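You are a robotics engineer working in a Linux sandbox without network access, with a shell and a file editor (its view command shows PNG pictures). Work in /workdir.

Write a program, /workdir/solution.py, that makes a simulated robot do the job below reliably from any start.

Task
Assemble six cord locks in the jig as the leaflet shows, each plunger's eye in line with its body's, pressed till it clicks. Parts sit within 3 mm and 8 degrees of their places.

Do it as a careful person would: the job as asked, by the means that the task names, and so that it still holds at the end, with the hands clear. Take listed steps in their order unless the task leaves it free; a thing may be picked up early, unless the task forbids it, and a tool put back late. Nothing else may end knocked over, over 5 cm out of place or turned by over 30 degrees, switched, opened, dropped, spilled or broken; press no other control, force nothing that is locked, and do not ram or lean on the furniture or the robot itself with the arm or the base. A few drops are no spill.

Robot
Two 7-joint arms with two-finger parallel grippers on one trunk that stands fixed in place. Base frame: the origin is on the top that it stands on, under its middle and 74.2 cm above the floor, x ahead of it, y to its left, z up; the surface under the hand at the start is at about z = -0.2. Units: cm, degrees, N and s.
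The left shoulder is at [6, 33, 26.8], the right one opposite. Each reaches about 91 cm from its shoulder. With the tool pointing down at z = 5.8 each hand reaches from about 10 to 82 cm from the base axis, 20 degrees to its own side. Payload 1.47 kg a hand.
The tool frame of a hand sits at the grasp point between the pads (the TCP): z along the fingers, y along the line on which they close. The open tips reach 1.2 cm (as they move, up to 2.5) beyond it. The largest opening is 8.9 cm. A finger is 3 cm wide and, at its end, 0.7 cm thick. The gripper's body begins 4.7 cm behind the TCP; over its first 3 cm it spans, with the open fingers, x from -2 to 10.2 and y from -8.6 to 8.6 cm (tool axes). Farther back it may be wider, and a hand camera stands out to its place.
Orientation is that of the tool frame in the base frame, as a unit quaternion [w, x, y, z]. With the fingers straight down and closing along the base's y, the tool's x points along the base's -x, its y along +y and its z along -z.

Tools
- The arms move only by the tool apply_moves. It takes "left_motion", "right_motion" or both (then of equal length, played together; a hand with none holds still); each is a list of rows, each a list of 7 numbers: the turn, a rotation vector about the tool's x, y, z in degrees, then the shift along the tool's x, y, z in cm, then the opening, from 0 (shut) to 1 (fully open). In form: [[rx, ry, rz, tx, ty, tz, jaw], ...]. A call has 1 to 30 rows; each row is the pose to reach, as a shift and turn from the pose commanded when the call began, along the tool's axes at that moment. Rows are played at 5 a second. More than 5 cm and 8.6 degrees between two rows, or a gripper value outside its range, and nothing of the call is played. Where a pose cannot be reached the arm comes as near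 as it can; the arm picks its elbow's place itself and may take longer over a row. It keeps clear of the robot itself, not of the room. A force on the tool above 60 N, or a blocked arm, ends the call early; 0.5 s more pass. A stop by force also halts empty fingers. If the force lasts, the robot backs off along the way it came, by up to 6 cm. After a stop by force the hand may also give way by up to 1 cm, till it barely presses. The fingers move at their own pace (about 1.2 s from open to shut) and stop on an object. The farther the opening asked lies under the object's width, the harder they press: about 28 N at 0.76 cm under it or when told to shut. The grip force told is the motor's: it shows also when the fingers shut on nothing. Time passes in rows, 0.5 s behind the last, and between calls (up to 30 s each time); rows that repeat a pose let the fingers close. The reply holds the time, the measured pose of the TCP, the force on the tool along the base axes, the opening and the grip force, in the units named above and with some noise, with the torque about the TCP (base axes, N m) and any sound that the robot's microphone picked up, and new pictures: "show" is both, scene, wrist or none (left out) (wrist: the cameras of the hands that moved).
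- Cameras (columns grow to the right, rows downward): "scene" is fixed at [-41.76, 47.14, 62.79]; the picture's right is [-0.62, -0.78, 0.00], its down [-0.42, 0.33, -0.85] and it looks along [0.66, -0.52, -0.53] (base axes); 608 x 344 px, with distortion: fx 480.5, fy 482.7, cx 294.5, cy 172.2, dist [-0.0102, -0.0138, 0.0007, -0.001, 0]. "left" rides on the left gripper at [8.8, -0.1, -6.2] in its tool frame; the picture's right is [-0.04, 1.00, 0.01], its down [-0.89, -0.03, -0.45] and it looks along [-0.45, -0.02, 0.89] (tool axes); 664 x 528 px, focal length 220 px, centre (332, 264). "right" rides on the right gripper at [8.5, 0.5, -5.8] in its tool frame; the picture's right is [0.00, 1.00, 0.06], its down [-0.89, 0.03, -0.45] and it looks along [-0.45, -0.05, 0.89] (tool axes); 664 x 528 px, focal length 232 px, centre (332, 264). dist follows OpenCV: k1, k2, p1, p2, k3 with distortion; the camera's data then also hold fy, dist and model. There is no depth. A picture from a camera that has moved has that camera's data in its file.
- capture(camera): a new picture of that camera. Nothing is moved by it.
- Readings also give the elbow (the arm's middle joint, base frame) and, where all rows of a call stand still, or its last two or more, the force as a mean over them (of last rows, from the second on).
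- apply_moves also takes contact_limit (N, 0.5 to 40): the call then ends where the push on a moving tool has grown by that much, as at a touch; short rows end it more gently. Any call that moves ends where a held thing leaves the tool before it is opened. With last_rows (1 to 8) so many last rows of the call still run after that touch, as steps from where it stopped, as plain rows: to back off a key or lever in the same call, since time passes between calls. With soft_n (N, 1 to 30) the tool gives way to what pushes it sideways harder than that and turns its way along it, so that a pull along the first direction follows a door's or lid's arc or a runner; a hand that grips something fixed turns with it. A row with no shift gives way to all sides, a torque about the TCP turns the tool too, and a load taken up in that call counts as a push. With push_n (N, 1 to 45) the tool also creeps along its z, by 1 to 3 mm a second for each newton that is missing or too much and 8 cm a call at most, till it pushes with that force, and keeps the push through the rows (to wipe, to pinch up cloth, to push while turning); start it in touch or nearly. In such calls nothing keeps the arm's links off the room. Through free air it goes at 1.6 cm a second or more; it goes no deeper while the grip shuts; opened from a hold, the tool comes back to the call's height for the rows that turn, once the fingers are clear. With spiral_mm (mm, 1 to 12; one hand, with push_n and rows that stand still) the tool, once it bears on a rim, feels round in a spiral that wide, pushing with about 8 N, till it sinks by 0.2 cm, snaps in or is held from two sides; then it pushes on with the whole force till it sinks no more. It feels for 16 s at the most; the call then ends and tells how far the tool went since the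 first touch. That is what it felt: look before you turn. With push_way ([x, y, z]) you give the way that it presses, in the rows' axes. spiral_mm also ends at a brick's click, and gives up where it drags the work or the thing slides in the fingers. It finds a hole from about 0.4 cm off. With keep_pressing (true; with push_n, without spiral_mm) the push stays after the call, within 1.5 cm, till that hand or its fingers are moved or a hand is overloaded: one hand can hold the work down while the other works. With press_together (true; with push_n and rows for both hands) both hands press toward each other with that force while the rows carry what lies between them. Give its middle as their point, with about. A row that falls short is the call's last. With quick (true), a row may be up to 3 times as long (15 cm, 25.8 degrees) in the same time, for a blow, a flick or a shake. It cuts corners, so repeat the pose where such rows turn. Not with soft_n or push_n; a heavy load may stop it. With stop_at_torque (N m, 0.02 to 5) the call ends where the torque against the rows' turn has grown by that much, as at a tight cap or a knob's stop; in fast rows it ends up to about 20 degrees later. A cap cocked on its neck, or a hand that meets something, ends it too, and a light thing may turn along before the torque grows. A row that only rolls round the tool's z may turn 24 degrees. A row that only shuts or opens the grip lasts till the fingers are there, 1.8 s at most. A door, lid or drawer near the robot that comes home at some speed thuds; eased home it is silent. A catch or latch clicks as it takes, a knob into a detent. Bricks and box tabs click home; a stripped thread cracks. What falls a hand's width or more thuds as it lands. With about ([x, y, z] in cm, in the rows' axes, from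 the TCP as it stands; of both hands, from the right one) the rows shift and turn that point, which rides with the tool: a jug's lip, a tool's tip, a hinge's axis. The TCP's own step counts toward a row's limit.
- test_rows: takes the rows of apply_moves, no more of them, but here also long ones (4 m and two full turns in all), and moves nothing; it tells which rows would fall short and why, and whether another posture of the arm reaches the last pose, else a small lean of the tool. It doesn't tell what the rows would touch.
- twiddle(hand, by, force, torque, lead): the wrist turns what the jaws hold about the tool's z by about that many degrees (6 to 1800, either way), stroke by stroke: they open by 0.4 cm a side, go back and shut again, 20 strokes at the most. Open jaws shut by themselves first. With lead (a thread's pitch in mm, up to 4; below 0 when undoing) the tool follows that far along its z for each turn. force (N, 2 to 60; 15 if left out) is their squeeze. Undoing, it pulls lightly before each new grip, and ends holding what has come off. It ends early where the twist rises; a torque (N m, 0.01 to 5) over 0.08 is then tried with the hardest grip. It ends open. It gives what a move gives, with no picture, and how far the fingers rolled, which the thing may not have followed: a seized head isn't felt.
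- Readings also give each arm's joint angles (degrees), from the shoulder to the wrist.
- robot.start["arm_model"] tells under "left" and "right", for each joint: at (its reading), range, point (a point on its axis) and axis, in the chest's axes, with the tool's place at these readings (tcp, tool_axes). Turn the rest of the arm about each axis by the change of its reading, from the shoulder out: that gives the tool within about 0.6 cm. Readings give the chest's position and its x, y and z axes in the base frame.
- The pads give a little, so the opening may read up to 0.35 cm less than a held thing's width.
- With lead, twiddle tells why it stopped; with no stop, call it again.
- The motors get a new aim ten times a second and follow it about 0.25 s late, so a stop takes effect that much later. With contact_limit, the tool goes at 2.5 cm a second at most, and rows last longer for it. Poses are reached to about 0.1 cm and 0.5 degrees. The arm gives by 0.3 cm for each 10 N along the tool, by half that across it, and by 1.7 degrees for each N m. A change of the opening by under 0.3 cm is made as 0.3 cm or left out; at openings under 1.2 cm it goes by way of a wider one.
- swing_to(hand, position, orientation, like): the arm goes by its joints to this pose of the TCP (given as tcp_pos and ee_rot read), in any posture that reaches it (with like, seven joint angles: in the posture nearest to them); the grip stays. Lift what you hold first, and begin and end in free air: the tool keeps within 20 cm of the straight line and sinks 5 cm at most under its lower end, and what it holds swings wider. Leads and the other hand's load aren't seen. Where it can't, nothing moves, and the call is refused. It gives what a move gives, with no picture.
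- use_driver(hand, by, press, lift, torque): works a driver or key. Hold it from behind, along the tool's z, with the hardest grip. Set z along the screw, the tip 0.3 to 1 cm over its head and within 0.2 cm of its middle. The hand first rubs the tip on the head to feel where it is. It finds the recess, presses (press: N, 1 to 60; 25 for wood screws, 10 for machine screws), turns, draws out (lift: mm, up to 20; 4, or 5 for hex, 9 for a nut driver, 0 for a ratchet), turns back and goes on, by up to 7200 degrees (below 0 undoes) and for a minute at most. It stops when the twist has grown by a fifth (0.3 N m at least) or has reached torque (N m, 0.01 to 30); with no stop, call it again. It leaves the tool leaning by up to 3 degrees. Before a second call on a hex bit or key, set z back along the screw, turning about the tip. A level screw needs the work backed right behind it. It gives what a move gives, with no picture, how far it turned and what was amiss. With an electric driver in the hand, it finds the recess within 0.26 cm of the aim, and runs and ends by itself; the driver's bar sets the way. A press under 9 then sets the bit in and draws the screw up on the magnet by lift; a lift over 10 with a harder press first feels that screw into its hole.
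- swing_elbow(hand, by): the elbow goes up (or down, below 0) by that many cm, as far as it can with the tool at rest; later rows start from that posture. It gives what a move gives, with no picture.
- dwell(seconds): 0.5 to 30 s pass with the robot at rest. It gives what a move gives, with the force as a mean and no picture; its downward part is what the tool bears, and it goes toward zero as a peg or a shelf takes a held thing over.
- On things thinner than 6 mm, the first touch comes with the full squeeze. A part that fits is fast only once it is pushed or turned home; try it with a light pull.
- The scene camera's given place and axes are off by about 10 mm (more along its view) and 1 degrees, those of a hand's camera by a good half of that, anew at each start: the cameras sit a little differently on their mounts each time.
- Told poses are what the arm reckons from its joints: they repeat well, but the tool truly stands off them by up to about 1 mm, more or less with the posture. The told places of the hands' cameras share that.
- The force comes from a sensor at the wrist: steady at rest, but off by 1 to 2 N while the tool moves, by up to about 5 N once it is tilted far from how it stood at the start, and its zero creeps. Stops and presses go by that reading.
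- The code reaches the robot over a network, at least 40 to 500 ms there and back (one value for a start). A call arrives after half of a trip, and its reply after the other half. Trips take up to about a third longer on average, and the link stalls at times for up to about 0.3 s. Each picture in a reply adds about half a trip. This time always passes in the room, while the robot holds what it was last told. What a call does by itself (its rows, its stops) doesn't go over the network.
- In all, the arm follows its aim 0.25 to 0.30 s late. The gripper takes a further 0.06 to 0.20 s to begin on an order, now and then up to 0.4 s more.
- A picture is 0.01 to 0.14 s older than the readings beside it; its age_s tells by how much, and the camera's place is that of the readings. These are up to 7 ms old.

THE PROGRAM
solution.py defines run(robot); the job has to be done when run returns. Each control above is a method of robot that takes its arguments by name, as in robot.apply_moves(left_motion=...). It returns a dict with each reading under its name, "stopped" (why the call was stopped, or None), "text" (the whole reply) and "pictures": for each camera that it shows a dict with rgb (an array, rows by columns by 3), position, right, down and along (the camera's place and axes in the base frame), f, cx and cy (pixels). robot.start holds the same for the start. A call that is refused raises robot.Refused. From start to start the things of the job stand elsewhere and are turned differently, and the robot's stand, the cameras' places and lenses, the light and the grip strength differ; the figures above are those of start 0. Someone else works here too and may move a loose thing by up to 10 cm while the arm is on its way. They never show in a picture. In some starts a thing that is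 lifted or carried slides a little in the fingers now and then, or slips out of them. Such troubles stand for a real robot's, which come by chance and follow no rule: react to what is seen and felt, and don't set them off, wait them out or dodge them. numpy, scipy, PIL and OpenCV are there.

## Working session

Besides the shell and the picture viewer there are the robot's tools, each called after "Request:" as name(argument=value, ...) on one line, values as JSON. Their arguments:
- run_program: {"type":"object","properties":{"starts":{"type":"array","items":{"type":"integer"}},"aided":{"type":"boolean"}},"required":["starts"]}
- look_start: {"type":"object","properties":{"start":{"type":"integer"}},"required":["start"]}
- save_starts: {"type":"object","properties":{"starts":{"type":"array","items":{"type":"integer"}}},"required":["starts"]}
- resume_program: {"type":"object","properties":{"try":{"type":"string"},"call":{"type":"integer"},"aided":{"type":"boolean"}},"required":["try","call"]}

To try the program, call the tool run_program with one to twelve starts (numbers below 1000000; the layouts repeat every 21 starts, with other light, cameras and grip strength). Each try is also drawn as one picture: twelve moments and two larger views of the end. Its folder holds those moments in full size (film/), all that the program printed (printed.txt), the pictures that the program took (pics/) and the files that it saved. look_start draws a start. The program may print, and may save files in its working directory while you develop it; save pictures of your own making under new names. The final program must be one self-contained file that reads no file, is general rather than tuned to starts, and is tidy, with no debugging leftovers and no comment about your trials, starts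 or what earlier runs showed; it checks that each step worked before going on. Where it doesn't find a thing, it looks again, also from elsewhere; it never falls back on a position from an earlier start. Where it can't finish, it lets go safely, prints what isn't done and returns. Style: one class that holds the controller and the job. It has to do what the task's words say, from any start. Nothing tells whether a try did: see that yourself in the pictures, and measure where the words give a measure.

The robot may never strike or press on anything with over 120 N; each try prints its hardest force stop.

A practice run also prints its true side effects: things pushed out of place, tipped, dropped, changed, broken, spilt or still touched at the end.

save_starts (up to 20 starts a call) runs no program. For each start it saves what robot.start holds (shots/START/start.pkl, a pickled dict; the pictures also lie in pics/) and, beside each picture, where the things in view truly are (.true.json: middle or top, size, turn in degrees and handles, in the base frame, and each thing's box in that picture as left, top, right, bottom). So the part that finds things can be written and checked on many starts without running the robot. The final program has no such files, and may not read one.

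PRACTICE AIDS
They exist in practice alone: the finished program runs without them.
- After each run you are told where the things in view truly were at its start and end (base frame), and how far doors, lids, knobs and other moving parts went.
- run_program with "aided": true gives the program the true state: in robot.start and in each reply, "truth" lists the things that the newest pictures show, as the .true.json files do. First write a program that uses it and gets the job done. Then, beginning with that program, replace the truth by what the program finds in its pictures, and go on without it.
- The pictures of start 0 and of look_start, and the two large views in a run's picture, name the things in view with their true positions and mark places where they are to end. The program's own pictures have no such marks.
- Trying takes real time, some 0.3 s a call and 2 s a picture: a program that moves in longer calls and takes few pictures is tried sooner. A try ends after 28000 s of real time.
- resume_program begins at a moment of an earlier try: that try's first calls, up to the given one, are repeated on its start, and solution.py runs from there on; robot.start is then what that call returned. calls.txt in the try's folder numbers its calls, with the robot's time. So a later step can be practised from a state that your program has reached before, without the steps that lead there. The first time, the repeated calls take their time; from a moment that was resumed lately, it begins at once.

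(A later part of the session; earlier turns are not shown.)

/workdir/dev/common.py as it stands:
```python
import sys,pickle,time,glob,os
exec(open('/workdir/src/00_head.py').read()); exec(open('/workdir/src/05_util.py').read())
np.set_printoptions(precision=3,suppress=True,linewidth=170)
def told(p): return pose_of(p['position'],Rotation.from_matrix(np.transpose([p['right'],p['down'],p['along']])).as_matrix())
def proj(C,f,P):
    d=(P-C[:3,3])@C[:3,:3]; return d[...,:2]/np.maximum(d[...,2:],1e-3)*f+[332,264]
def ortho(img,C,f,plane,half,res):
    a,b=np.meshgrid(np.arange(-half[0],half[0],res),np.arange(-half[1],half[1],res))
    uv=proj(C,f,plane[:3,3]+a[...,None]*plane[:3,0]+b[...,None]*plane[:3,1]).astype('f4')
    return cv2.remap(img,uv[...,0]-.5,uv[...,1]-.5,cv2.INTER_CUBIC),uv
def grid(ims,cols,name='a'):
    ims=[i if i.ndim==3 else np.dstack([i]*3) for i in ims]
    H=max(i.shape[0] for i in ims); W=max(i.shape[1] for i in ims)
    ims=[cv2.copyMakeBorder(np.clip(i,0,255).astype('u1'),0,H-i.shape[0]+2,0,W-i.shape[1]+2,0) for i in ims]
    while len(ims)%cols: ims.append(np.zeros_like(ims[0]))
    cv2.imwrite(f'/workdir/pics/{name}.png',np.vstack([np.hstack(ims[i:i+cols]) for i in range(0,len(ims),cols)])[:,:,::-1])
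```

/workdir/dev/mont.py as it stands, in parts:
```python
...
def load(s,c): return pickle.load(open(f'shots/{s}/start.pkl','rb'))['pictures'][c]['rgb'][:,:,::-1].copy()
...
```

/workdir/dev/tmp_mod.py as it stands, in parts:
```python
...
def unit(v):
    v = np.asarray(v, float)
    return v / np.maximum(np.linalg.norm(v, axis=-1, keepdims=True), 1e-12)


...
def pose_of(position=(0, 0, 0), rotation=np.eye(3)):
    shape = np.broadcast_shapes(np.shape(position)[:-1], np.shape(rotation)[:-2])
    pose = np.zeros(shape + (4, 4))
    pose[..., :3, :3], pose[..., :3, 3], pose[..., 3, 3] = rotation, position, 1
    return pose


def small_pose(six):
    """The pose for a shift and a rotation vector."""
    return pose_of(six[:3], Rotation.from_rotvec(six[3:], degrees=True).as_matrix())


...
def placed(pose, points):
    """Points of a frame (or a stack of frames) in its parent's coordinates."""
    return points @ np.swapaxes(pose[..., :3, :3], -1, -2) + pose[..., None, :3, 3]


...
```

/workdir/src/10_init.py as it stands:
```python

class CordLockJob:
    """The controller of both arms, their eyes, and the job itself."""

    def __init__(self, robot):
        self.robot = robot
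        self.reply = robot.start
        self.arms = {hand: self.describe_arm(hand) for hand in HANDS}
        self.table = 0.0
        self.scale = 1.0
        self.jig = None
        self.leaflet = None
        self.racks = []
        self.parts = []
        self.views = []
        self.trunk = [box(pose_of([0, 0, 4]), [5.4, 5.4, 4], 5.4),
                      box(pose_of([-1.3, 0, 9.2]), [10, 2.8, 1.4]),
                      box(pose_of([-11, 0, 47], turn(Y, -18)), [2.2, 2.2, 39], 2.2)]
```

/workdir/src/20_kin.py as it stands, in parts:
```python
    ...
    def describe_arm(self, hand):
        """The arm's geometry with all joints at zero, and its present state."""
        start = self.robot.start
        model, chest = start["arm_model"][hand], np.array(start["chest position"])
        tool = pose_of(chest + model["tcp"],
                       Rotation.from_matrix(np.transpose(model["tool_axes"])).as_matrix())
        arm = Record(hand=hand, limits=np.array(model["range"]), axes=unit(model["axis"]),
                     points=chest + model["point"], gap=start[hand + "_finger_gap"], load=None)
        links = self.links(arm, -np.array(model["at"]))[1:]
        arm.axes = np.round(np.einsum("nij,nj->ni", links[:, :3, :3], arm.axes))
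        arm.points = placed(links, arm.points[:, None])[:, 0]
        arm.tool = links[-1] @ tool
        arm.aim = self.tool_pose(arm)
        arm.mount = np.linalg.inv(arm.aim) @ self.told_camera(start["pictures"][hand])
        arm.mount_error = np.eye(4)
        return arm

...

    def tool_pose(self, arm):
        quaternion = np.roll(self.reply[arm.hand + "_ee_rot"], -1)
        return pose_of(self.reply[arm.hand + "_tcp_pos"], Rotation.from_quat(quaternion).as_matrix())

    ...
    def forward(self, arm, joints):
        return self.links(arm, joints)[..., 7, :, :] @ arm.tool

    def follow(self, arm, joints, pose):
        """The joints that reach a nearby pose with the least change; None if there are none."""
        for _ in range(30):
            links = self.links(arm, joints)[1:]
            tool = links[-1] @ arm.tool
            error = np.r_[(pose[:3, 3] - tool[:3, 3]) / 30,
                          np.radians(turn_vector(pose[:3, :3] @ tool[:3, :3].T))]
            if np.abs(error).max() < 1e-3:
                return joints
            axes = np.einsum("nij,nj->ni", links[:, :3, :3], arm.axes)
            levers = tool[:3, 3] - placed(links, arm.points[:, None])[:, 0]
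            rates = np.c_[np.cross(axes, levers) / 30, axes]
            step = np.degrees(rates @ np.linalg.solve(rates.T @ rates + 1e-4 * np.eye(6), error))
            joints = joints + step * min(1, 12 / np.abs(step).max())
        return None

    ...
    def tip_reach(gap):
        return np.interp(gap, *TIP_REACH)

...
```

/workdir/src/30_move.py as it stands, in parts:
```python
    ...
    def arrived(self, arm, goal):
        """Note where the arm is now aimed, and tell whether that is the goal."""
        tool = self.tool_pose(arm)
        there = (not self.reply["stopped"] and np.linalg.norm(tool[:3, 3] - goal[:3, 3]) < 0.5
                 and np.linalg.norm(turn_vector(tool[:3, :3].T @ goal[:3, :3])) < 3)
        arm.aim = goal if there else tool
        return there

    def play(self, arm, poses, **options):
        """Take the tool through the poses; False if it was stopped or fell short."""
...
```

```bash
cd /workdir && python3 - <<'E'
p='src/20_kin.py'; s=open(p).read()
s=s.replace('''        arm.aim = self.tool_pose(arm)
        arm.mount = np.linalg.inv(arm.aim) @ self.told_camera(start["pictures"][hand])
        arm.mount_error = np.eye(4)
''','''        arm.aim = self.told_pose(arm)
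        arm.mount = np.linalg.inv(arm.aim) @ self.told_camera(start["pictures"][hand])
        arm.errors = np.zeros(12)
''')
s=s.replace('''    def tool_pose(self, arm):''','''    def told_pose(self, arm):''')
s=s.replace('''    def follow(self''','''    def sag(self, arm, joints, errors):
        """What takes a told pose to the true one, given the errors of the joint readings."""
        return (self.forward(arm, joints + np.r_[errors[6:], 0])
                @ np.linalg.inv(self.forward(arm, joints)))

    def tool_pose(self, arm):
        return self.sag(arm, self.joints(arm), arm.errors) @ self.told_pose(arm)

    def follow(self''')
open(p,'w').write(s)
p='src/30_move.py'; s=open(p).read()
s=s.replace("tool = self.tool_pose(arm)\n        there","tool = self.told_pose(arm)\n        there")
open(p,'w').write(s)
p='src/10_init.py'; s=open(p).read()
s=s.replace("        self.views = []\n","        self.views = []\n        self.matches = np.zeros((0, 6))\n")
open(p,'w').write(s)
E
cat > src/40_camera.py <<'E'
    # --------------------------------------------------------------- cameras

    @staticmethod
    def told_camera(picture):
        axes = np.transpose([picture["right"], picture["down"], picture["along"]])
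        return pose_of(picture["position"], Rotation.from_matrix(axes).as_matrix())

    def make_view(self, arm, picture):
        view = Record(arm=arm, rgb=np.ascontiguousarray(picture["rgb"], np.uint8), f=picture["f"],
                      centre=np.array([picture["cx"], picture["cy"]]) - 0.5,
                      told=self.told_camera(picture), tool=self.told_pose(arm),
                      joints=self.joints(arm), gap=self.reply[arm.hand + "_finger_gap"], marks=None)
        self.locate_view(view)
        return view

    def locate_view(self, view):
        """Work out where a picture was truly taken, and what the hand hides of it."""
        arm = view.arm
        view.pose = self.sag(arm, view.joints, arm.errors) @ view.told @ small_pose(arm.errors[:6])
        tool = view.pose @ np.linalg.inv(arm.mount)
        inner, tip = view.gap / 2, self.tip_reach(view.gap)
        outlines = [[(2.4, y, z) for y in (-5.3, 5.3) for z in (-4.6, -7.5)]]
        for side in (1, -1):
            outlines += [[(1.6, side * (inner + y), tip - z) for y, z in corners] for corners in (
                ((-0.1, -0.1), (0.8, -0.1), (1.4, 4), (-0.1, 4)),
                ((-0.1, 4), (2, 3.8), (5.3, 7), (0, 7.5), (-1.5, 6)))]
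        view.free = np.ones(view.rgb.shape[:2], np.uint8)
        for outline in outlines:
            corners = placed(tool, np.r_[outline, np.multiply(outline, [-1, 1, 1])])
            cv2.fillConvexPoly(view.free, cv2.convexHull(np.int32(self.project(view, corners))), 0)

    def look(self, arm):
        """A picture from a hand that has come to rest."""
        self.play(arm, [arm.aim], show="wrist")
        return self.make_view(arm, self.reply["pictures"][arm.hand])

    @staticmethod
    def project(view, points):
        local = (points - view.pose[:3, 3]) @ view.pose[:3, :3]
        return view.centre + view.f * local[..., :2] / np.maximum(local[..., 2:], 0.05)

    @staticmethod
    def pick_pixels(image, pixels):
        """The image's values at a grid of pixel places; zero outside it."""
        return cv2.remap(image, np.float32(np.clip(pixels, -9, 9999)), None, cv2.INTER_LINEAR)

    @staticmethod
    def grid(plane, across, down, step):
        """Points of a frame's x-y plane, as rows (y) by columns (x)."""
        x, y = np.meshgrid(np.arange(*across, step), np.arange(*down, step))
        return plane[:3, 3] + x[..., None] * plane[:3, 0] + y[..., None] * plane[:3, 1]

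    def in_sight(self, view, points, solids=()):
        """Which points of a grid the picture shows, with none of the boxes in front of them."""
        seen = self.pick_pixels(view.free * np.uint8(255), self.project(view, points)) == 255
        return seen & ~self.screened(view, points, solids)

    @staticmethod
    def screened(view, points, solids):
        hidden = np.zeros(points.shape[:-1], bool)
        for solid in solids:
            eye = (view.pose[:3, 3] - solid.pose[:3, 3]) @ solid.pose[:3, :3]
            rays = (points - view.pose[:3, 3]) @ solid.pose[:3, :3] + 1e-9
            enter, leave = 0.0, 1.0
            for i in range(3):
                a, b = (solid.half[i] - eye[i]) / rays[..., i], (-solid.half[i] - eye[i]) / rays[..., i]
                enter, leave = np.maximum(enter, np.minimum(a, b)), np.minimum(leave, np.maximum(a, b))
            hidden |= enter < leave
        return hidden

    def match_new_views(self):
        """Pair up the landmarks of each new picture with those of the earlier ones."""
        finder, matcher = cv2.SIFT_create(1200, 3, 0.015, 10, 1.6, True), cv2.BFMatcher()
        for j, view in enumerate(self.views):
            if view.marks is not None:
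                continue
            marks, view.looks = finder.detectAndCompute(
                cv2.cvtColor(view.rgb, cv2.COLOR_RGB2GRAY), cv2.erode(view.free, np.ones((9, 9))))
            view.marks = (np.reshape([mark.pt for mark in marks], (-1, 2)) - view.centre) / view.f
            for i, earlier in enumerate(self.views[:j]):
                if min(len(earlier.marks), len(view.marks)) < 10:
                    continue
                pairs = np.reshape([[i, j, *earlier.marks[a.queryIdx], *view.marks[a.trainIdx]]
                                    for a, b in matcher.knnMatch(earlier.looks, view.looks, k=2)
                                    if a.distance < 0.75 * b.distance], (-1, 6))
                moved = np.linalg.norm(pairs[:, 2:4] - pairs[:, 4:], axis=1) > 0.02
                self.matches = np.r_[self.matches, pairs[moved]]

    @staticmethod
    def cross_rays(cameras, matches):
        """For matched landmarks: how far the rays miss (pixels), where they meet, if that is sound."""
        first, second = (cameras[matches[:, k].astype(int)] for k in (0, 1))
        a, b = (np.einsum("nij,nj->ni", camera[:, :3, :2], marks) + camera[:, :3, 2]
                for camera, marks in ((first, matches[:, 2:4]), (second, matches[:, 4:])))
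        base, normal = second[:, :3, 3] - first[:, :3, 3], np.cross(a, b)
        slopes = [np.einsum("nji,nj->ni", camera[:, :3, :2], np.cross(base, ray))
                  for camera, ray in ((first, b), (second, a))]
        miss = 240 * np.sum(normal * base, 1) / (np.linalg.norm(np.hstack(slopes), axis=1) + 1e-9)
        depths = np.array([np.sum(np.cross(base, ray) * normal, 1) for ray in (b, a)])
        depths /= np.sum(normal ** 2, 1) + 1e-12
        sound = np.all((depths > 6) & (depths < 90), 0) & (np.sum(unit(a) * unit(b), 1) < 0.99)
        return miss, first[:, :3, 3] + a * depths[0][:, None], sound

    def calibrate(self):
        """Find the errors of the camera mounts and joint readings; return the landmarks' places."""
        self.match_new_views()
        arms = list(self.arms.values())
        told = np.array([view.told for view in self.views])
        joints = np.array([view.joints for view in self.views])
        owned = [np.array([view.arm is arm for view in self.views]) for arm in arms]
        spread = np.tile([1.0] * 3 + [0.7] * 3 + [0.015] * 6, 2)

        def cameras(errors):
            poses = told.copy()
            for arm, mine, own in zip(arms, owned, errors.reshape(2, 12)):
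                poses[mine] = self.sag(arm, joints[mine], own) @ told[mine] @ small_pose(own[:6])
            return poses

        errors = np.concatenate([arm.errors for arm in arms])
        miss, _, sound = self.cross_rays(cameras(errors), self.matches)
        matches = self.matches[sound & (np.abs(miss) < 30)]
        for tolerance in np.geomspace(8, 0.1, 20).clip(0.35):
            miss = self.cross_rays(cameras(errors), matches)[0]
            weight = 1 / np.sqrt(tolerance ** 2 + miss ** 2)
            slopes = np.transpose([(self.cross_rays(cameras(errors + step), matches)[0] - miss) * 1e4
                                   for step in 1e-4 * np.eye(24)])
            errors = errors - np.linalg.lstsq(np.r_[slopes * weight[:, None], np.diag(1 / spread)],
                                              np.r_[miss * weight, errors / spread], rcond=None)[0]
        for arm, own in zip(arms, errors.reshape(2, 12)):
            mounts = np.array([np.linalg.inv(v.tool) @ v.told for v in self.views if v.arm is arm])
            mean = Rotation.from_matrix(mounts[:, :3, :3]).mean().as_matrix()
            arm.errors, arm.mount = own, pose_of(mounts[:, :3, 3].mean(0), mean) @ small_pose(own[:6])
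        for view in self.views:
            self.locate_view(view)
        miss, points, sound = self.cross_rays(cameras(errors), matches)
        return points[sound & (np.abs(miss) < 1)]

E
cat > dev/harness.py <<'E'
exec(open('/workdir/dev/common.py').read())
_src=''.join(open(f).read() for f in sorted(glob.glob('/workdir/src/*.py')))
open('/workdir/dev/built.py','w').write(_src)
sys.path.insert(0,'/workdir/dev')
from built import *
def old_views(J,V):
    out=[]
    for v in V:
        h=v['hand']; q=np.roll(Rotation.from_matrix(v['tool'][:3,:3]).as_quat(),1)
        J.reply=dict(J.reply); J.reply.update({h+'_tcp_pos':v['tool'][:3,3],h+'_ee_rot':q,h+'_joint angles':v['q'],h+'_finger_gap':v.get('gap',8.89)})
        w=J.make_view(J.arms[h],v['pic']); w.truth=v.get('truth'); w.tag=v.get('tag'); out.append(w)
    return out
E
cat > dev/t7.py <<'E'
exec(open('dev/harness.py').read())
for s in (0,9):
    st,V=pickle.load(open(f'runs/007_start{s}/views.pkl','rb')); J=CordLockJob(Record(start=st)); J.views=old_views(J,V)
    t=time.time(); J.match_new_views(); print(time.time()-t); P=J.calibrate(); print(time.time()-t,len(P))
    for a in J.arms.values(): print(a.errors,a.mount[:3,3])
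    h,e=np.histogram(P[:,2],np.arange(-1,2.2,0.04)); print([(round(a+.02,2),int(b)) for a,b in zip(e.tolist(),h) if b>h.max()/6])
    Q=P[(P[:,2]>2.5)&(P[:,0]>42)&(np.abs(P[:,1])<20)]
    x=least_squares(lambda x:Q[:,0]-x[0]-x[1]*Q[:,1]-x[2]*Q[:,2],[45,0,.6],loss='cauchy',f_scale=0.1).x; print(x,np.degrees(np.arctan(x[2]/np.hypot(1,x[1]))))
    for v in J.views: v.looks=None
    pickle.dump((J,P),open(f'dev/J{s}.pkl','wb'))
v=J.views[3]; grid([v.rgb*(0.5+0.5*v.free[...,None])+60*(1-v.free[...,None])*[1,0,0] for v in (J.views[3],J.views[30])],2)
E
python3 dev/t7.py
```

```text
5.30808424949646
8.259198665618896 9450
[-0.316  0.77  -1.572  0.303 -0.407  0.188 -0.075  0.026  0.005 -0.057  0.041 -0.012] [ 8.942 -0.346 -7.772]
[-0.244 -0.81  -0.085  0.299  0.057  0.025  0.046 -0.033 -0.027  0.011 -0.023 -0.002] [ 9.172  0.18  -5.666]
[(0.74, 79), (0.78, 127), (0.82, 147), (0.86, 172), (0.9, 130), (0.94, 96), (0.98, 97), (1.06, 95), (1.1, 106), (1.14, 143), (1.18, 119), (1.22, 189), (1.26, 333), (1.3, 470), (1.34, 214), (1.38, 88)]
[46.241 -0.125  0.58 ] 29.933736845994382
10.12247920036316
15.062736511230469 16184
[ 0.662  0.242  0.055  0.704 -0.251 -0.306  0.013 -0.019 -0.026 -0.04  -0.001 -0.031] [ 8.536  0.452 -6.113]
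[-0.069 -0.091 -0.307 -0.307 -0.129 -0.488 -0.022 -0.004  0.036  0.015  0.005 -0.002] [ 9.042 -0.697 -6.386]
[(1.1, 267), (1.14, 630), (1.18, 1093), (1.22, 799), (1.26, 405)]
[45.338 -0.209  0.591] 30.048702085778945
```

```bash
cd /workdir && ls -la . src dev runs && cat src/00_head.py src/05_util.py src/10_init.py
```

```text
.:
total 56
drwxr-xr-x  8 agent agent  4096 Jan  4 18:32 .
drwxr-xr-x 22 root  root   4096 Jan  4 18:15 ..
drwxr-xr-x  2 agent agent  4096 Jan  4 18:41 dev
drwxr-xr-x  2 agent agent  4096 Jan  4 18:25 pics
drwxr-xr-x  9 agent agent  4096 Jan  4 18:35 runs
drwxr-xr-x 25 agent agent  4096 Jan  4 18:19 shots
-rw-r--r--  1 agent agent 23166 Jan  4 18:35 solution.py
drwxr-xr-x  2 agent agent  4096 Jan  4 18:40 src
drwxr-xr-x  3 agent agent  4096 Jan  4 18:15 start0

dev:
total 137924
drwxr-xr-x 2 agent agent     4096 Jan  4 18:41 .
drwxr-xr-x 8 agent agent     4096 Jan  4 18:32 ..
-rw-r--r-- 1 agent agent 69582922 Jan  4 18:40 J0.pkl
-rw-r--r-- 1 agent agent 71503523 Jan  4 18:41 J9.pkl
-rw-r--r-- 1 agent agent     2058 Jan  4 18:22 base0.py
-rw-r--r-- 1 agent agent    29621 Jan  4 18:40 built.py
-rw-r--r-- 1 agent agent      176 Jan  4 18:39 cal_0_left.npy
-rw-r--r-- 1 agent agent      176 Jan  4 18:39 cal_0_right.npy
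-rw-r--r-- 1 agent agent      176 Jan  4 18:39 cal_9_left.npy
-rw-r--r-- 1 agent agent      176 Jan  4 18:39 cal_9_right.npy
-rw-r--r-- 1 agent agent     1139 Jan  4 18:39 common.py
-rw-r--r-- 1 agent agent      618 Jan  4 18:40 harness.py
-rw-r--r-- 1 agent agent     1403 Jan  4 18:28 kin0.py
-rw-r--r-- 1 agent agent      863 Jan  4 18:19 layouts.py
-rwxr-xr-x 1 agent agent      976 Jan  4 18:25 m.py
-rw-r--r-- 1 agent agent      519 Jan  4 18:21 mont.py
-rw-r--r-- 1 agent agent      387 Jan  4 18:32 stub1.py
-rw-r--r-- 1 agent agent     1377 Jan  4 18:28 t1.py
-rw-r--r-- 1 agent agent      702 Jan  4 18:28 t2.py
-rw-r--r-- 1 agent agent      827 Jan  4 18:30 t3.py
-rw-r--r-- 1 agent agent     1380 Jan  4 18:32 t4.py
-rw-r--r-- 1 agent agent      542 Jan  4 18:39 t5.py
-rw-r--r-- 1 agent agent     2701 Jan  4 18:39 t6.py
-rw-r--r-- 1 agent agent      891 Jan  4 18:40 t7.py
-rw-r--r-- 1 agent agent    21830 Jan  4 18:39 tmp_mod.py

runs:
total 36
drwxr-xr-x 9 agent agent 4096 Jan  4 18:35 .
drwxr-xr-x 8 agent agent 4096 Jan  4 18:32 ..
drwxr-xr-x 3 agent agent 4096 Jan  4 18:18 002_start1
drwxr-xr-x 4 agent agent 4096 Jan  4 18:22 004_start0
drwxr-xr-x 4 agent agent 4096 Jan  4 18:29 005_start0
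drwxr-xr-x 4 agent agent 4096 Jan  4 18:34 006_start15
drwxr-xr-x 4 agent agent 4096 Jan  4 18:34 006_start9
drwxr-xr-x 4 agent agent 4096 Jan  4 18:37 007_start0
drwxr-xr-x 4 agent agent 4096 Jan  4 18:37 007_start9

src:
total 48
drwxr-xr-x 2 agent agent 4096 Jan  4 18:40 .
drwxr-xr-x 8 agent agent 4096 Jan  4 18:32 ..
-rw-r--r-- 1 agent agent 1571 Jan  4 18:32 00_head.py
-rw-r--r-- 1 agent agent 2297 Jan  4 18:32 05_util.py
-rw-r--r-- 1 agent agent  688 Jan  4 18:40 10_init.py
-rw-r--r-- 1 agent agent 9957 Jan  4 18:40 20_kin.py
-rw-r--r-- 1 agent agent 7340 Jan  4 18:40 30_move.py
-rw-r--r-- 1 agent agent 7768 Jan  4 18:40 40_camera.py
"""Assemble six barrel cord locks in their jig, as the leaflet shows.

Units are cm, degrees and N. A pose is a 4 x 4 matrix in the base frame.
"""
import itertools
from types import SimpleNamespace as Record

import cv2
import numpy as np
from scipy import ndimage
from scipy.optimize import least_squares
from scipy.spatial.transform import Rotation

X, Y, Z = np.eye(3)
HANDS = ("left", "right")
POINTING_DOWN = np.diag([-1.0, 1.0, -1.0])

# The gripper: its widest gap, and how far the tips reach past the TCP at a gap.
WIDEST = 8.89
TIP_REACH = ([0.0, 1.0, 1.7, 3.0, 5.0, 7.0, 8.89], [2.45, 2.5, 2.52, 2.5, 2.28, 1.85, 1.2])

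# Balls that cover an arm: link, middle (from the shoulder, joints at zero), radius.
ARM_BALLS = np.array([
    [0, 0, 0, -25, 6.3], [0, 0, 0, -18, 5], [0, 0, 0, -12, 5], [0, 0, 0, -6, 5.3],
    [1, 0, 0, 0, 5.5], [2, 0, 7, 0, 5.2], [2, 0, 8, 6, 4], [2, 0, 5, 12, 5], [2, 0, 0, 16, 5],
    [3, 0, 0, 22, 5], [3, 5.3, 0, 29.3, 5.2], [4, 5.3, -6, 29.3, 5], [4, 1, -7, 36, 4],
    [4, -2.5, -3, 41, 4.7], [4, -2.5, 0, 45, 4.5], [5, -2.5, 0, 50, 4.2], [5, -2.5, -3.5, 54, 4],
    [5, -2.5, -7, 58, 3.3], [5, -2.5, -6, 63.5, 4.2], [6, -2.5, 0, 63.5, 4],
    [6, -10.1, 0, 61.5, 4], [6, -9.5, 0, 66, 4.3]])

# Balls that cover the gripper's body: middle in the tool frame, radius.
PALM_BALLS = np.array([
    [0, 0, -17.5, 4.2], [0, 1.8, -13, 3.8], [0, -1.8, -13, 3.8], [0, 2.4, -9.5, 3.2],
    [0, -2.4, -9.5, 3.2], [0, 3, -6.8, 2.5], [0, -3, -6.8, 2.5], [0, 0, -6.8, 2.5],
    [-4.3, 0, -9.7, 2.2], [-4.3, 0, -11.3, 2.2], [5.5, 0, -11, 1.3]])


def unit(v):
    v = np.asarray(v, float)
    return v / np.maximum(np.linalg.norm(v, axis=-1, keepdims=True), 1e-12)


def turn(axis, degrees):
    """The rotation matrix about an axis; a stack of them for an array of angles."""
    return Rotation.from_rotvec(np.radians(degrees)[..., None] * unit(axis)).as_matrix()


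def turn_vector(matrix):
    return Rotation.from_matrix(matrix).as_rotvec(degrees=True)


def angle_about(axis, a, b):
    """The angle that takes a to b about an axis."""
    a, b = (v - axis * np.sum(v * axis, -1, keepdims=True) for v in (a, b))
    return np.degrees(np.arctan2(np.sum(np.cross(a, b) * axis, -1), np.sum(a * b, -1)))


def wrap(degrees, period=360.0):
    return (degrees + period / 2) % period - period / 2


def pose_of(position=(0, 0, 0), rotation=np.eye(3)):
    shape = np.broadcast_shapes(np.shape(position)[:-1], np.shape(rotation)[:-2])
    pose = np.zeros(shape + (4, 4))
    pose[..., :3, :3], pose[..., :3, 3], pose[..., 3, 3] = rotation, position, 1
    return pose


def small_pose(six):
    """The pose for a shift and a rotation vector."""
    return pose_of(six[:3], Rotation.from_rotvec(six[3:], degrees=True).as_matrix())


def raised(pose, by):
    return pose_of(Z * by) @ pose


def placed(pose, points):
    """Points of a frame (or a stack of frames) in its parent's coordinates."""
    return points @ np.swapaxes(pose[..., :3, :3], -1, -2) + pose[..., None, :3, 3]


def box(pose, half, rounding=0.0):
    return Record(pose=pose, half=np.array(half, float), rounding=rounding)


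def box_distance(points, solid):
    """Signed distance from a box whose upright edges are rounded."""
    d = np.abs((points - solid.pose[:3, 3]) @ solid.pose[:3, :3]) - solid.half
    a, b = d[..., 0] + solid.rounding, d[..., 1] + solid.rounding
    flat = np.hypot(np.maximum(a, 0), np.maximum(b, 0)) + np.minimum(np.maximum(a, b), 0)
    a, b = flat - solid.rounding, d[..., 2]
    return np.hypot(np.maximum(a, 0), np.maximum(b, 0)) + np.minimum(np.maximum(a, b), 0)


def clearance(points, radii, solids):
    """The least gap between balls (last but one axis) and any of the boxes."""
    gaps = [(box_distance(points, solid) - radii).min(-1) for solid in solids]
    return np.min(gaps, axis=0) if gaps else np.full(points.shape[:-2], 99.0)


class CordLockJob:
    """The controller of both arms, their eyes, and the job itself."""

    def __init__(self, robot):
        self.robot = robot
        self.reply = robot.start
        self.arms = {hand: self.describe_arm(hand) for hand in HANDS}
        self.table = 0.0
        self.scale = 1.0
        self.jig = None
        self.leaflet = None
        self.racks = []
        self.parts = []
        self.views = []
        self.matches = np.zeros((0, 6))
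        self.trunk = [box(pose_of([0, 0, 4]), [5.4, 5.4, 4], 5.4),
                      box(pose_of([-1.3, 0, 9.2]), [10, 2.8, 1.4]),
                      box(pose_of([-11, 0, 47], turn(Y, -18)), [2.2, 2.2, 39], 2.2)]
```

```bash
cd /workdir && cat src/20_kin.py src/30_move.py
```

```text
    # ------------------------------------------------------------ kinematics

    def describe_arm(self, hand):
        """The arm's geometry with all joints at zero, and its present state."""
        start = self.robot.start
        model, chest = start["arm_model"][hand], np.array(start["chest position"])
        tool = pose_of(chest + model["tcp"],
                       Rotation.from_matrix(np.transpose(model["tool_axes"])).as_matrix())
        arm = Record(hand=hand, limits=np.array(model["range"]), axes=unit(model["axis"]),
                     points=chest + model["point"], gap=start[hand + "_finger_gap"], load=None)
        links = self.links(arm, -np.array(model["at"]))[1:]
        arm.axes = np.round(np.einsum("nij,nj->ni", links[:, :3, :3], arm.axes))
        arm.points = placed(links, arm.points[:, None])[:, 0]
        arm.tool = links[-1] @ tool
        arm.aim = self.told_pose(arm)
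        arm.mount = np.linalg.inv(arm.aim) @ self.told_camera(start["pictures"][hand])
        arm.errors = np.zeros(12)
        return arm

    def other(self, arm):
        return self.arms["left" if arm.hand == "right" else "right"]

    def joints(self, arm):
        return np.array(self.reply[arm.hand + "_joint angles"])

    def told_pose(self, arm):
        quaternion = np.roll(self.reply[arm.hand + "_ee_rot"], -1)
        return pose_of(self.reply[arm.hand + "_tcp_pos"], Rotation.from_quat(quaternion).as_matrix())

    @staticmethod
    def links(arm, joints):
        """How far the foot and each link have moved from where they are at zero."""
        frames = [np.broadcast_to(np.eye(4), joints.shape[:-1] + (4, 4))]
        for i in range(7):
            rotation = turn(arm.axes[i], joints[..., i])
            frames.append(frames[-1] @ pose_of(arm.points[i] - rotation @ arm.points[i], rotation))
        return np.stack(frames, -3)

    def forward(self, arm, joints):
        return self.links(arm, joints)[..., 7, :, :] @ arm.tool

    def sag(self, arm, joints, errors):
        """What takes a told pose to the true one, given the errors of the joint readings."""
        return (self.forward(arm, joints + np.r_[errors[6:], 0])
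                @ np.linalg.inv(self.forward(arm, joints)))

    def tool_pose(self, arm):
        return self.sag(arm, self.joints(arm), arm.errors) @ self.told_pose(arm)

    def follow(self, arm, joints, pose):
        """The joints that reach a nearby pose with the least change; None if there are none."""
        for _ in range(30):
            links = self.links(arm, joints)[1:]
            tool = links[-1] @ arm.tool
            error = np.r_[(pose[:3, 3] - tool[:3, 3]) / 30,
                          np.radians(turn_vector(pose[:3, :3] @ tool[:3, :3].T))]
            if np.abs(error).max() < 1e-3:
                return joints
            axes = np.einsum("nij,nj->ni", links[:, :3, :3], arm.axes)
            levers = tool[:3, 3] - placed(links, arm.points[:, None])[:, 0]
            rates = np.c_[np.cross(axes, levers) / 30, axes]
            step = np.degrees(rates @ np.linalg.solve(rates.T @ rates + 1e-4 * np.eye(6), error))
            joints = joints + step * min(1, 12 / np.abs(step).max())
        return None

    @staticmethod
    def inverse(arm, pose):
        """All postures that reach a pose, in closed form for a sweep of the last joint."""
        shoulder, elbow, wrist = arm.points[[0, 3, 4]]
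        sense, upper, fore = arm.axes[0, 2], elbow - shoulder, wrist - elbow
        last = np.arange(-172.0, 173.0, 4.0)
        hand = pose[:3, :3] @ arm.tool[:3, :3].T @ turn(Z, -sense * last)
        span = pose[:3, 3] - hand @ (arm.tool[:3, 3] - wrist) - shoulder
        cosine = ((np.sum(span ** 2, 1) - upper @ upper - fore @ fore)
                  / (2 * np.linalg.norm(upper) * np.linalg.norm(fore)))
        bend = np.degrees(np.arccos(np.clip(cosine, -1, 1))) + angle_about(Y, fore, upper)
        bent = turn(Y, bend)
        folded, line = unit(upper + bent @ fore), unit(span)
        side = unit(np.cross(Z, line))
        aligned = (np.stack([line, side, np.cross(line, side)], -1)
                   @ np.stack([folded, Y + 0 * folded, np.cross(folded, Y)], -2))
        fifth, sixth = aligned @ bent @ Z, hand @ Y
        along5, along6 = np.sum(fifth * line, 1), np.sum(sixth * line, 1)
        square = -along5 * along6 / np.sqrt((1 - along5 ** 2) * (1 - along6 ** 2) + 1e-12)
        valid = (np.abs(cosine) < 0.97) & (np.abs(square) < 1)
        found = []
        for sign in (1, -1):
            swivel = (angle_about(line, fifth, sixth)
                      + sign * np.degrees(np.arccos(np.clip(square, -1, 1))))
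            r = turn(line, swivel) @ aligned
            w = np.swapaxes(r @ bent, 1, 2) @ hand
            for lean in (1, -1):
                angles = np.degrees([
                    sense * np.arctan2(lean * r[:, 1, 2], lean * r[:, 0, 2]),
                    lean * np.arccos(np.clip(r[:, 2, 2], -1, 1)),
                    sense * np.arctan2(lean * r[:, 2, 1], -lean * r[:, 2, 0]), np.radians(bend),
                    sense * np.arctan2(-w[:, 0, 1], w[:, 1, 1]),
                    np.arctan2(-w[:, 2, 0], w[:, 2, 2]), np.radians(last)])
                found.append(angles.T[valid])
        found = np.concatenate(found)
        return found[np.all((found > arm.limits[:, 0] + 3) & (found < arm.limits[:, 1] - 3), 1)]

    @staticmethod
    def tip_reach(gap):
        return np.interp(gap, *TIP_REACH)

    def finger_points(self, gap):
        """Points over the last 3 cm of both fingers, in the tool frame."""
        blade = itertools.product(np.linspace(-1.5, 1.5, 7), (0, 0.7), (0, 0.6, 1.2, 2, 3))
        rib = itertools.product((-0.8, 0, 0.8), (1.35,), (1.2, 2, 3))
        one = np.array([*blade, *rib]) * [1, 1, -1] + [0, gap / 2, self.tip_reach(gap)]
        return np.r_[one, one * [1, -1, 1]]

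    def hand_balls(self, arm, gap, fingers=True):
        """Balls that cover the gripper and its camera, with or without the finger ends."""
        one = [[0, 4.2, -7.1, 1.3], [0, 2.7, -5.9, 1.2], [0, 1.1, -4.6, 1.6]]
        if fingers:
            one += [[x, 0.5, z, 0.9] for x in (-0.9, 0.9) for z in (-0.6, -1.9, -3.2)]
        one = np.array(one) + [0, gap / 2, self.tip_reach(gap), 0]
        camera = np.r_[arm.mount[:3, 3] - 1.8 * arm.mount[:3, 2], 2.6]
        balls = np.r_[PALM_BALLS, [camera], one, one * [1, -1, 1, 1]]
        if fingers and arm.load is not None:
            balls = np.r_[balls, [np.r_[arm.load[:3, 3], 1.4]]]
        return balls

    def arm_balls(self, arm, joints):
        """Middles and radii of the balls on the arm, followed by those on its hand."""
        links, hand = self.links(arm, joints), self.hand_balls(arm, arm.gap)
        middles = placed(links[..., ARM_BALLS[:, 0].astype(int), :, :],
                         (ARM_BALLS[:, 1:4] + arm.points[0])[:, None])[..., 0, :]
        return (np.concatenate([middles, placed(links[..., 7, :, :] @ arm.tool, hand[:, :3])], -2),
                np.r_[ARM_BALLS[:, 4], hand[:, 3]])

    def gaps(self, arm, joints, other_joints=None):
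        """For each posture: the gap to the robot itself, of the links to the room, of the hand."""
        middles, radii = self.arm_balls(arm, joints)
        other, count = self.other(arm), len(ARM_BALLS)
        theirs, their_radii = self.arm_balls(
            other, self.joints(other) if other_joints is None else other_joints)

        def between(mine, far, far_radii):
            apart = np.linalg.norm(middles[:, mine, None] - far[..., None, :, :], axis=-1)
            return (apart - radii[mine, None] - far_radii).min((1, 2))

        own = np.min([between(slice(16, None), middles[:, :10], radii[:10]),
                      between(slice(count + 1, None), middles[:, 10:18], radii[10:18]) + 1.5,
                      between(slice(5, None), theirs, their_radii),
                      clearance(middles[:, 5:], radii[5:], self.trunk)], axis=0)
        room = self.furniture()
        return (own, clearance(middles[:, 5:count], radii[5:count], room),
                clearance(middles[:, count:], radii[count:], room + self.part_boxes()))

    def strain(self, arm, joints, other_joints=None):
        """How awkward each posture is; infinite where it is not allowed."""
        own, room, _ = self.gaps(arm, joints, other_joints)
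        margin = np.minimum(joints - arm.limits[:, 0], arm.limits[:, 1] - joints)
        wanted = np.array([60, 30, 60, 12, 40, 30, 30])
        elbow = placed(self.links(arm, joints)[:, 3], arm.points[3:4])[:, 0]
        cost = (4 * np.sum(np.maximum(0, 1 - margin / wanted) ** 2, 1)
                + ((57 - elbow[:, 2]) / 20) ** 2 + np.sum((joints[:, [2, 4]] / 150) ** 2, 1)
                + (np.maximum(0, 5 - own) / 2) ** 2 + (np.maximum(0, 7 - room) / 3) ** 2)
        allowed = (own > 0.6) & (room > 2.5) & (margin.min(1) > 2.5) & (elbow[:, 2] > 26)
        return np.where(allowed, cost, np.inf)

    def postures(self, arm, pose):
        """Allowed postures for a pose while the other arm is parked, with their strain."""
        joints = self.inverse(arm, pose)
        if not len(joints):
            return joints, np.zeros(0)
        cost = self.strain(arm, joints, self.parking(self.other(arm)))
        return joints[np.isfinite(cost)], cost[np.isfinite(cost)]

    def least_strain(self, arm, pose):
        return self.postures(arm, pose)[1].min(initial=np.inf)

    @staticmethod
    def upright(arm, heading, last, bend=130):
        """A compact posture with the tool high up and pointing down."""
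        return np.array([arm.axes[0, 2] * heading, -40, 0, bend, 0, 220 - bend, last], float)

    def parking(self, arm):
        """The posture in which an idle arm faces away from the work."""
        work = (self.jig.pose[:3, 3] if self.jig else 30 * X) - arm.points[0]
        away = np.degrees(np.arctan2(work[1], work[0])) + 80
        return self.upright(arm, away, self.joints(arm)[6], 95)

    # ---------------------------------------------------------------- motion

    @staticmethod
    def line(start, end, step=4.5, spin=None):
        """Poses along a straight way; spin is the turn about the vertical taken on it."""
        turned = end[:3, :3] @ start[:3, :3].T
        if spin is None:
            spin = np.degrees(np.arctan2(turned[1, 0] - turned[0, 1], turned[0, 0] + turned[1, 1]))
        rest, shift = turn_vector(turn(Z, -spin) @ turned), end[:3, 3] - start[:3, 3]
        count = int(max(np.linalg.norm(shift) / step, np.hypot(spin, np.linalg.norm(rest)) / 8)) + 1
        share = np.arange(1, count + 1) / count
        tilts = Rotation.from_rotvec(np.outer(share, rest), degrees=True).as_matrix()
        return list(pose_of(start[:3, 3] + np.outer(share, shift),
                            turn(Z, share * spin) @ tilts @ start[:3, :3]))

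    @staticmethod
    def rows(arm, poses):
        steps = np.linalg.inv(arm.aim) @ np.array(poses)
        opening = np.full(len(steps), np.clip(arm.gap / WIDEST, 0, 1))
        return {arm.hand + "_motion":
                np.c_[turn_vector(steps[:, :3, :3]), steps[:, :3, 3], opening].tolist()}

    def arrived(self, arm, goal):
        """Note where the arm is now aimed, and tell whether that is the goal."""
        tool = self.told_pose(arm)
        there = (not self.reply["stopped"] and np.linalg.norm(tool[:3, 3] - goal[:3, 3]) < 0.5
                 and np.linalg.norm(turn_vector(tool[:3, :3].T @ goal[:3, :3])) < 3)
        arm.aim = goal if there else tool
        return there

    def play(self, arm, poses, **options):
        """Take the tool through the poses; False if it was stopped or fell short."""
        for first in range(0, len(poses), 30):
            chunk = poses[first:first + 30]
            self.reply = self.robot.apply_moves(**self.rows(arm, chunk), **options)
            if not self.arrived(arm, chunk[-1]):
                return False
        return True

    def slide(self, arm, goal, step=4.5, **options):
        return self.play(arm, self.line(arm.aim, goal, step), **options)

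    def set_gap(self, arm, gap):
        arm.gap = gap
        self.play(arm, [arm.aim] * 2)
        return self.reply[arm.hand + "_finger_gap"]

    def way_is_free(self, arm, joints):
        """Whether a run of postures keeps its distance, or at least what its ends have."""
        fading = np.linalg.norm(self.forward(arm, joints)[:, None, :3, 3]
                                - self.forward(arm, joints[[0, -1]])[:, :3, 3], axis=-1)
        for gap, wanted in zip(self.gaps(arm, joints), (2.0, 3.5, 1.8)):
            if np.any(gap < np.minimum(wanted, (gap[[0, -1]] - 0.3 + 0.1 * fading).min(1))):
                return False
        return bool(np.all((joints[1:] > arm.limits[:, 0] + 2) & (joints[1:] < arm.limits[:, 1] - 2)))

    def swing_is_free(self, arm, start, end):
        joints = np.linspace(start, end, int(np.abs(end - start)[:6].max() / 3) + 12)
        way = self.forward(arm, joints)[:, :3, 3]
        chord = way[-1] - way[0]
        share = np.clip((way - way[0]) @ chord / max(chord @ chord, 1e-6), 0, 1)
        return (np.linalg.norm(way - way[0] - np.outer(share, chord), axis=1).max() < 18
                and way[:, 2].min() > min(way[0, 2], way[-1, 2]) - 4 and self.way_is_free(arm, joints))

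    def route(self, arm, goal):
        """The shortest chain of free swings to a posture, or None."""
        start = self.joints(arm)
        stops = [start, goal]
        for joints in (start, (start + goal) / 2, goal):
            tool = self.forward(arm, joints)
            out = tool[:3, 3] - arm.points[0]
            stops += [self.follow(arm, joints, raised(tool, by)) for by in (5, 12, 22)]
            stops.append(self.upright(arm, np.degrees(np.arctan2(out[1], out[0])), joints[6]))
        stops = [joints for joints in stops if joints is not None]
        length = np.array([[np.linalg.norm(a - b) + 40 for b in stops] for a in stops])
        chains = [(0, *via, 1) for count in range(4)
                  for via in itertools.permutations(range(2, len(stops)), count)]
        free = {}
        for chain in sorted(chains, key=lambda c: length[c[:-1], c[1:]].sum()):
            legs = list(zip(chain, chain[1:]))
            if not all(free.get(leg, True) for leg in legs):
                continue
            for a, b in legs:
                if (a, b) not in free:
                    free[a, b] = self.swing_is_free(arm, stops[a], stops[b])
                if not free[a, b]:
                    break
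            else:
                return [stops[i] for i in chain[1:]]
        return None

    def swing(self, arm, goal, pose=None):
        """Go to a posture by the joints; False if there is no free way."""
        stops = self.route(arm, goal)
        for joints in stops or []:
            target = pose if pose is not None and joints is goal else self.forward(arm, joints)
            try:
                self.reply = self.robot.swing_to(
                    hand=arm.hand, position=target[:3, 3].tolist(), like=joints.tolist(),
                    orientation=np.roll(Rotation.from_matrix(target[:3, :3]).as_quat(), 1).tolist())
            except self.robot.Refused:
                return False
            if not self.arrived(arm, target):
                return False
        return stops is not None

    def park(self, arm):
        goal = self.parking(arm)
        return np.abs(self.joints(arm) - goal).max() < 8 or self.swing(arm, goal)

    def straight_way(self, arm, goal, tolerated):
        """Poses that lead level with the higher end to the goal, if the arm can follow them."""
        height = max(arm.aim[2, 3], goal[2, 3])
        begin, end = (raised(pose, height - pose[2, 3]) for pose in (arm.aim, goal))
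        spin = angle_about(Z, arm.aim[:3, 1], goal[:3, 1])
        for level, by in itertools.product((False, True), (spin, spin - 360 * np.sign(spin))):
            if abs(by) > 230:
                continue
            poses = (self.line(arm.aim, begin) + self.line(begin, end, spin=by) + self.line(end, goal)
                     if level else self.line(arm.aim, goal, spin=by))
            joints = [self.joints(arm)]
            for pose in poses:
                joints.append(self.follow(arm, joints[-1], pose))
                if joints[-1] is None:
                    break
            else:
                joints = np.array(joints)
                if self.strain(arm, joints[-1:])[0] < tolerated and self.way_is_free(arm, joints):
                    return poses
        return None

    def travel(self, arm, goal):
        """Bring the tool through free air to a pose, with the other arm out of the way."""
        joints, cost = self.postures(arm, goal)
        if not len(joints) or not self.park(self.other(arm)):
            return False
        poses = self.straight_way(arm, goal, cost.min() + 1.0)
        if poses and self.play(arm, poses):
            return True
        for _ in range(4):
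            best = np.argmin(cost + np.linalg.norm(joints - self.joints(arm), axis=1) / 300)
            if not np.isfinite(cost[best]):
                break
            if self.swing(arm, joints[best].copy(), goal):
                return True
            cost[np.abs(joints - joints[best]).max(1) < 20] = np.inf
        return False
```

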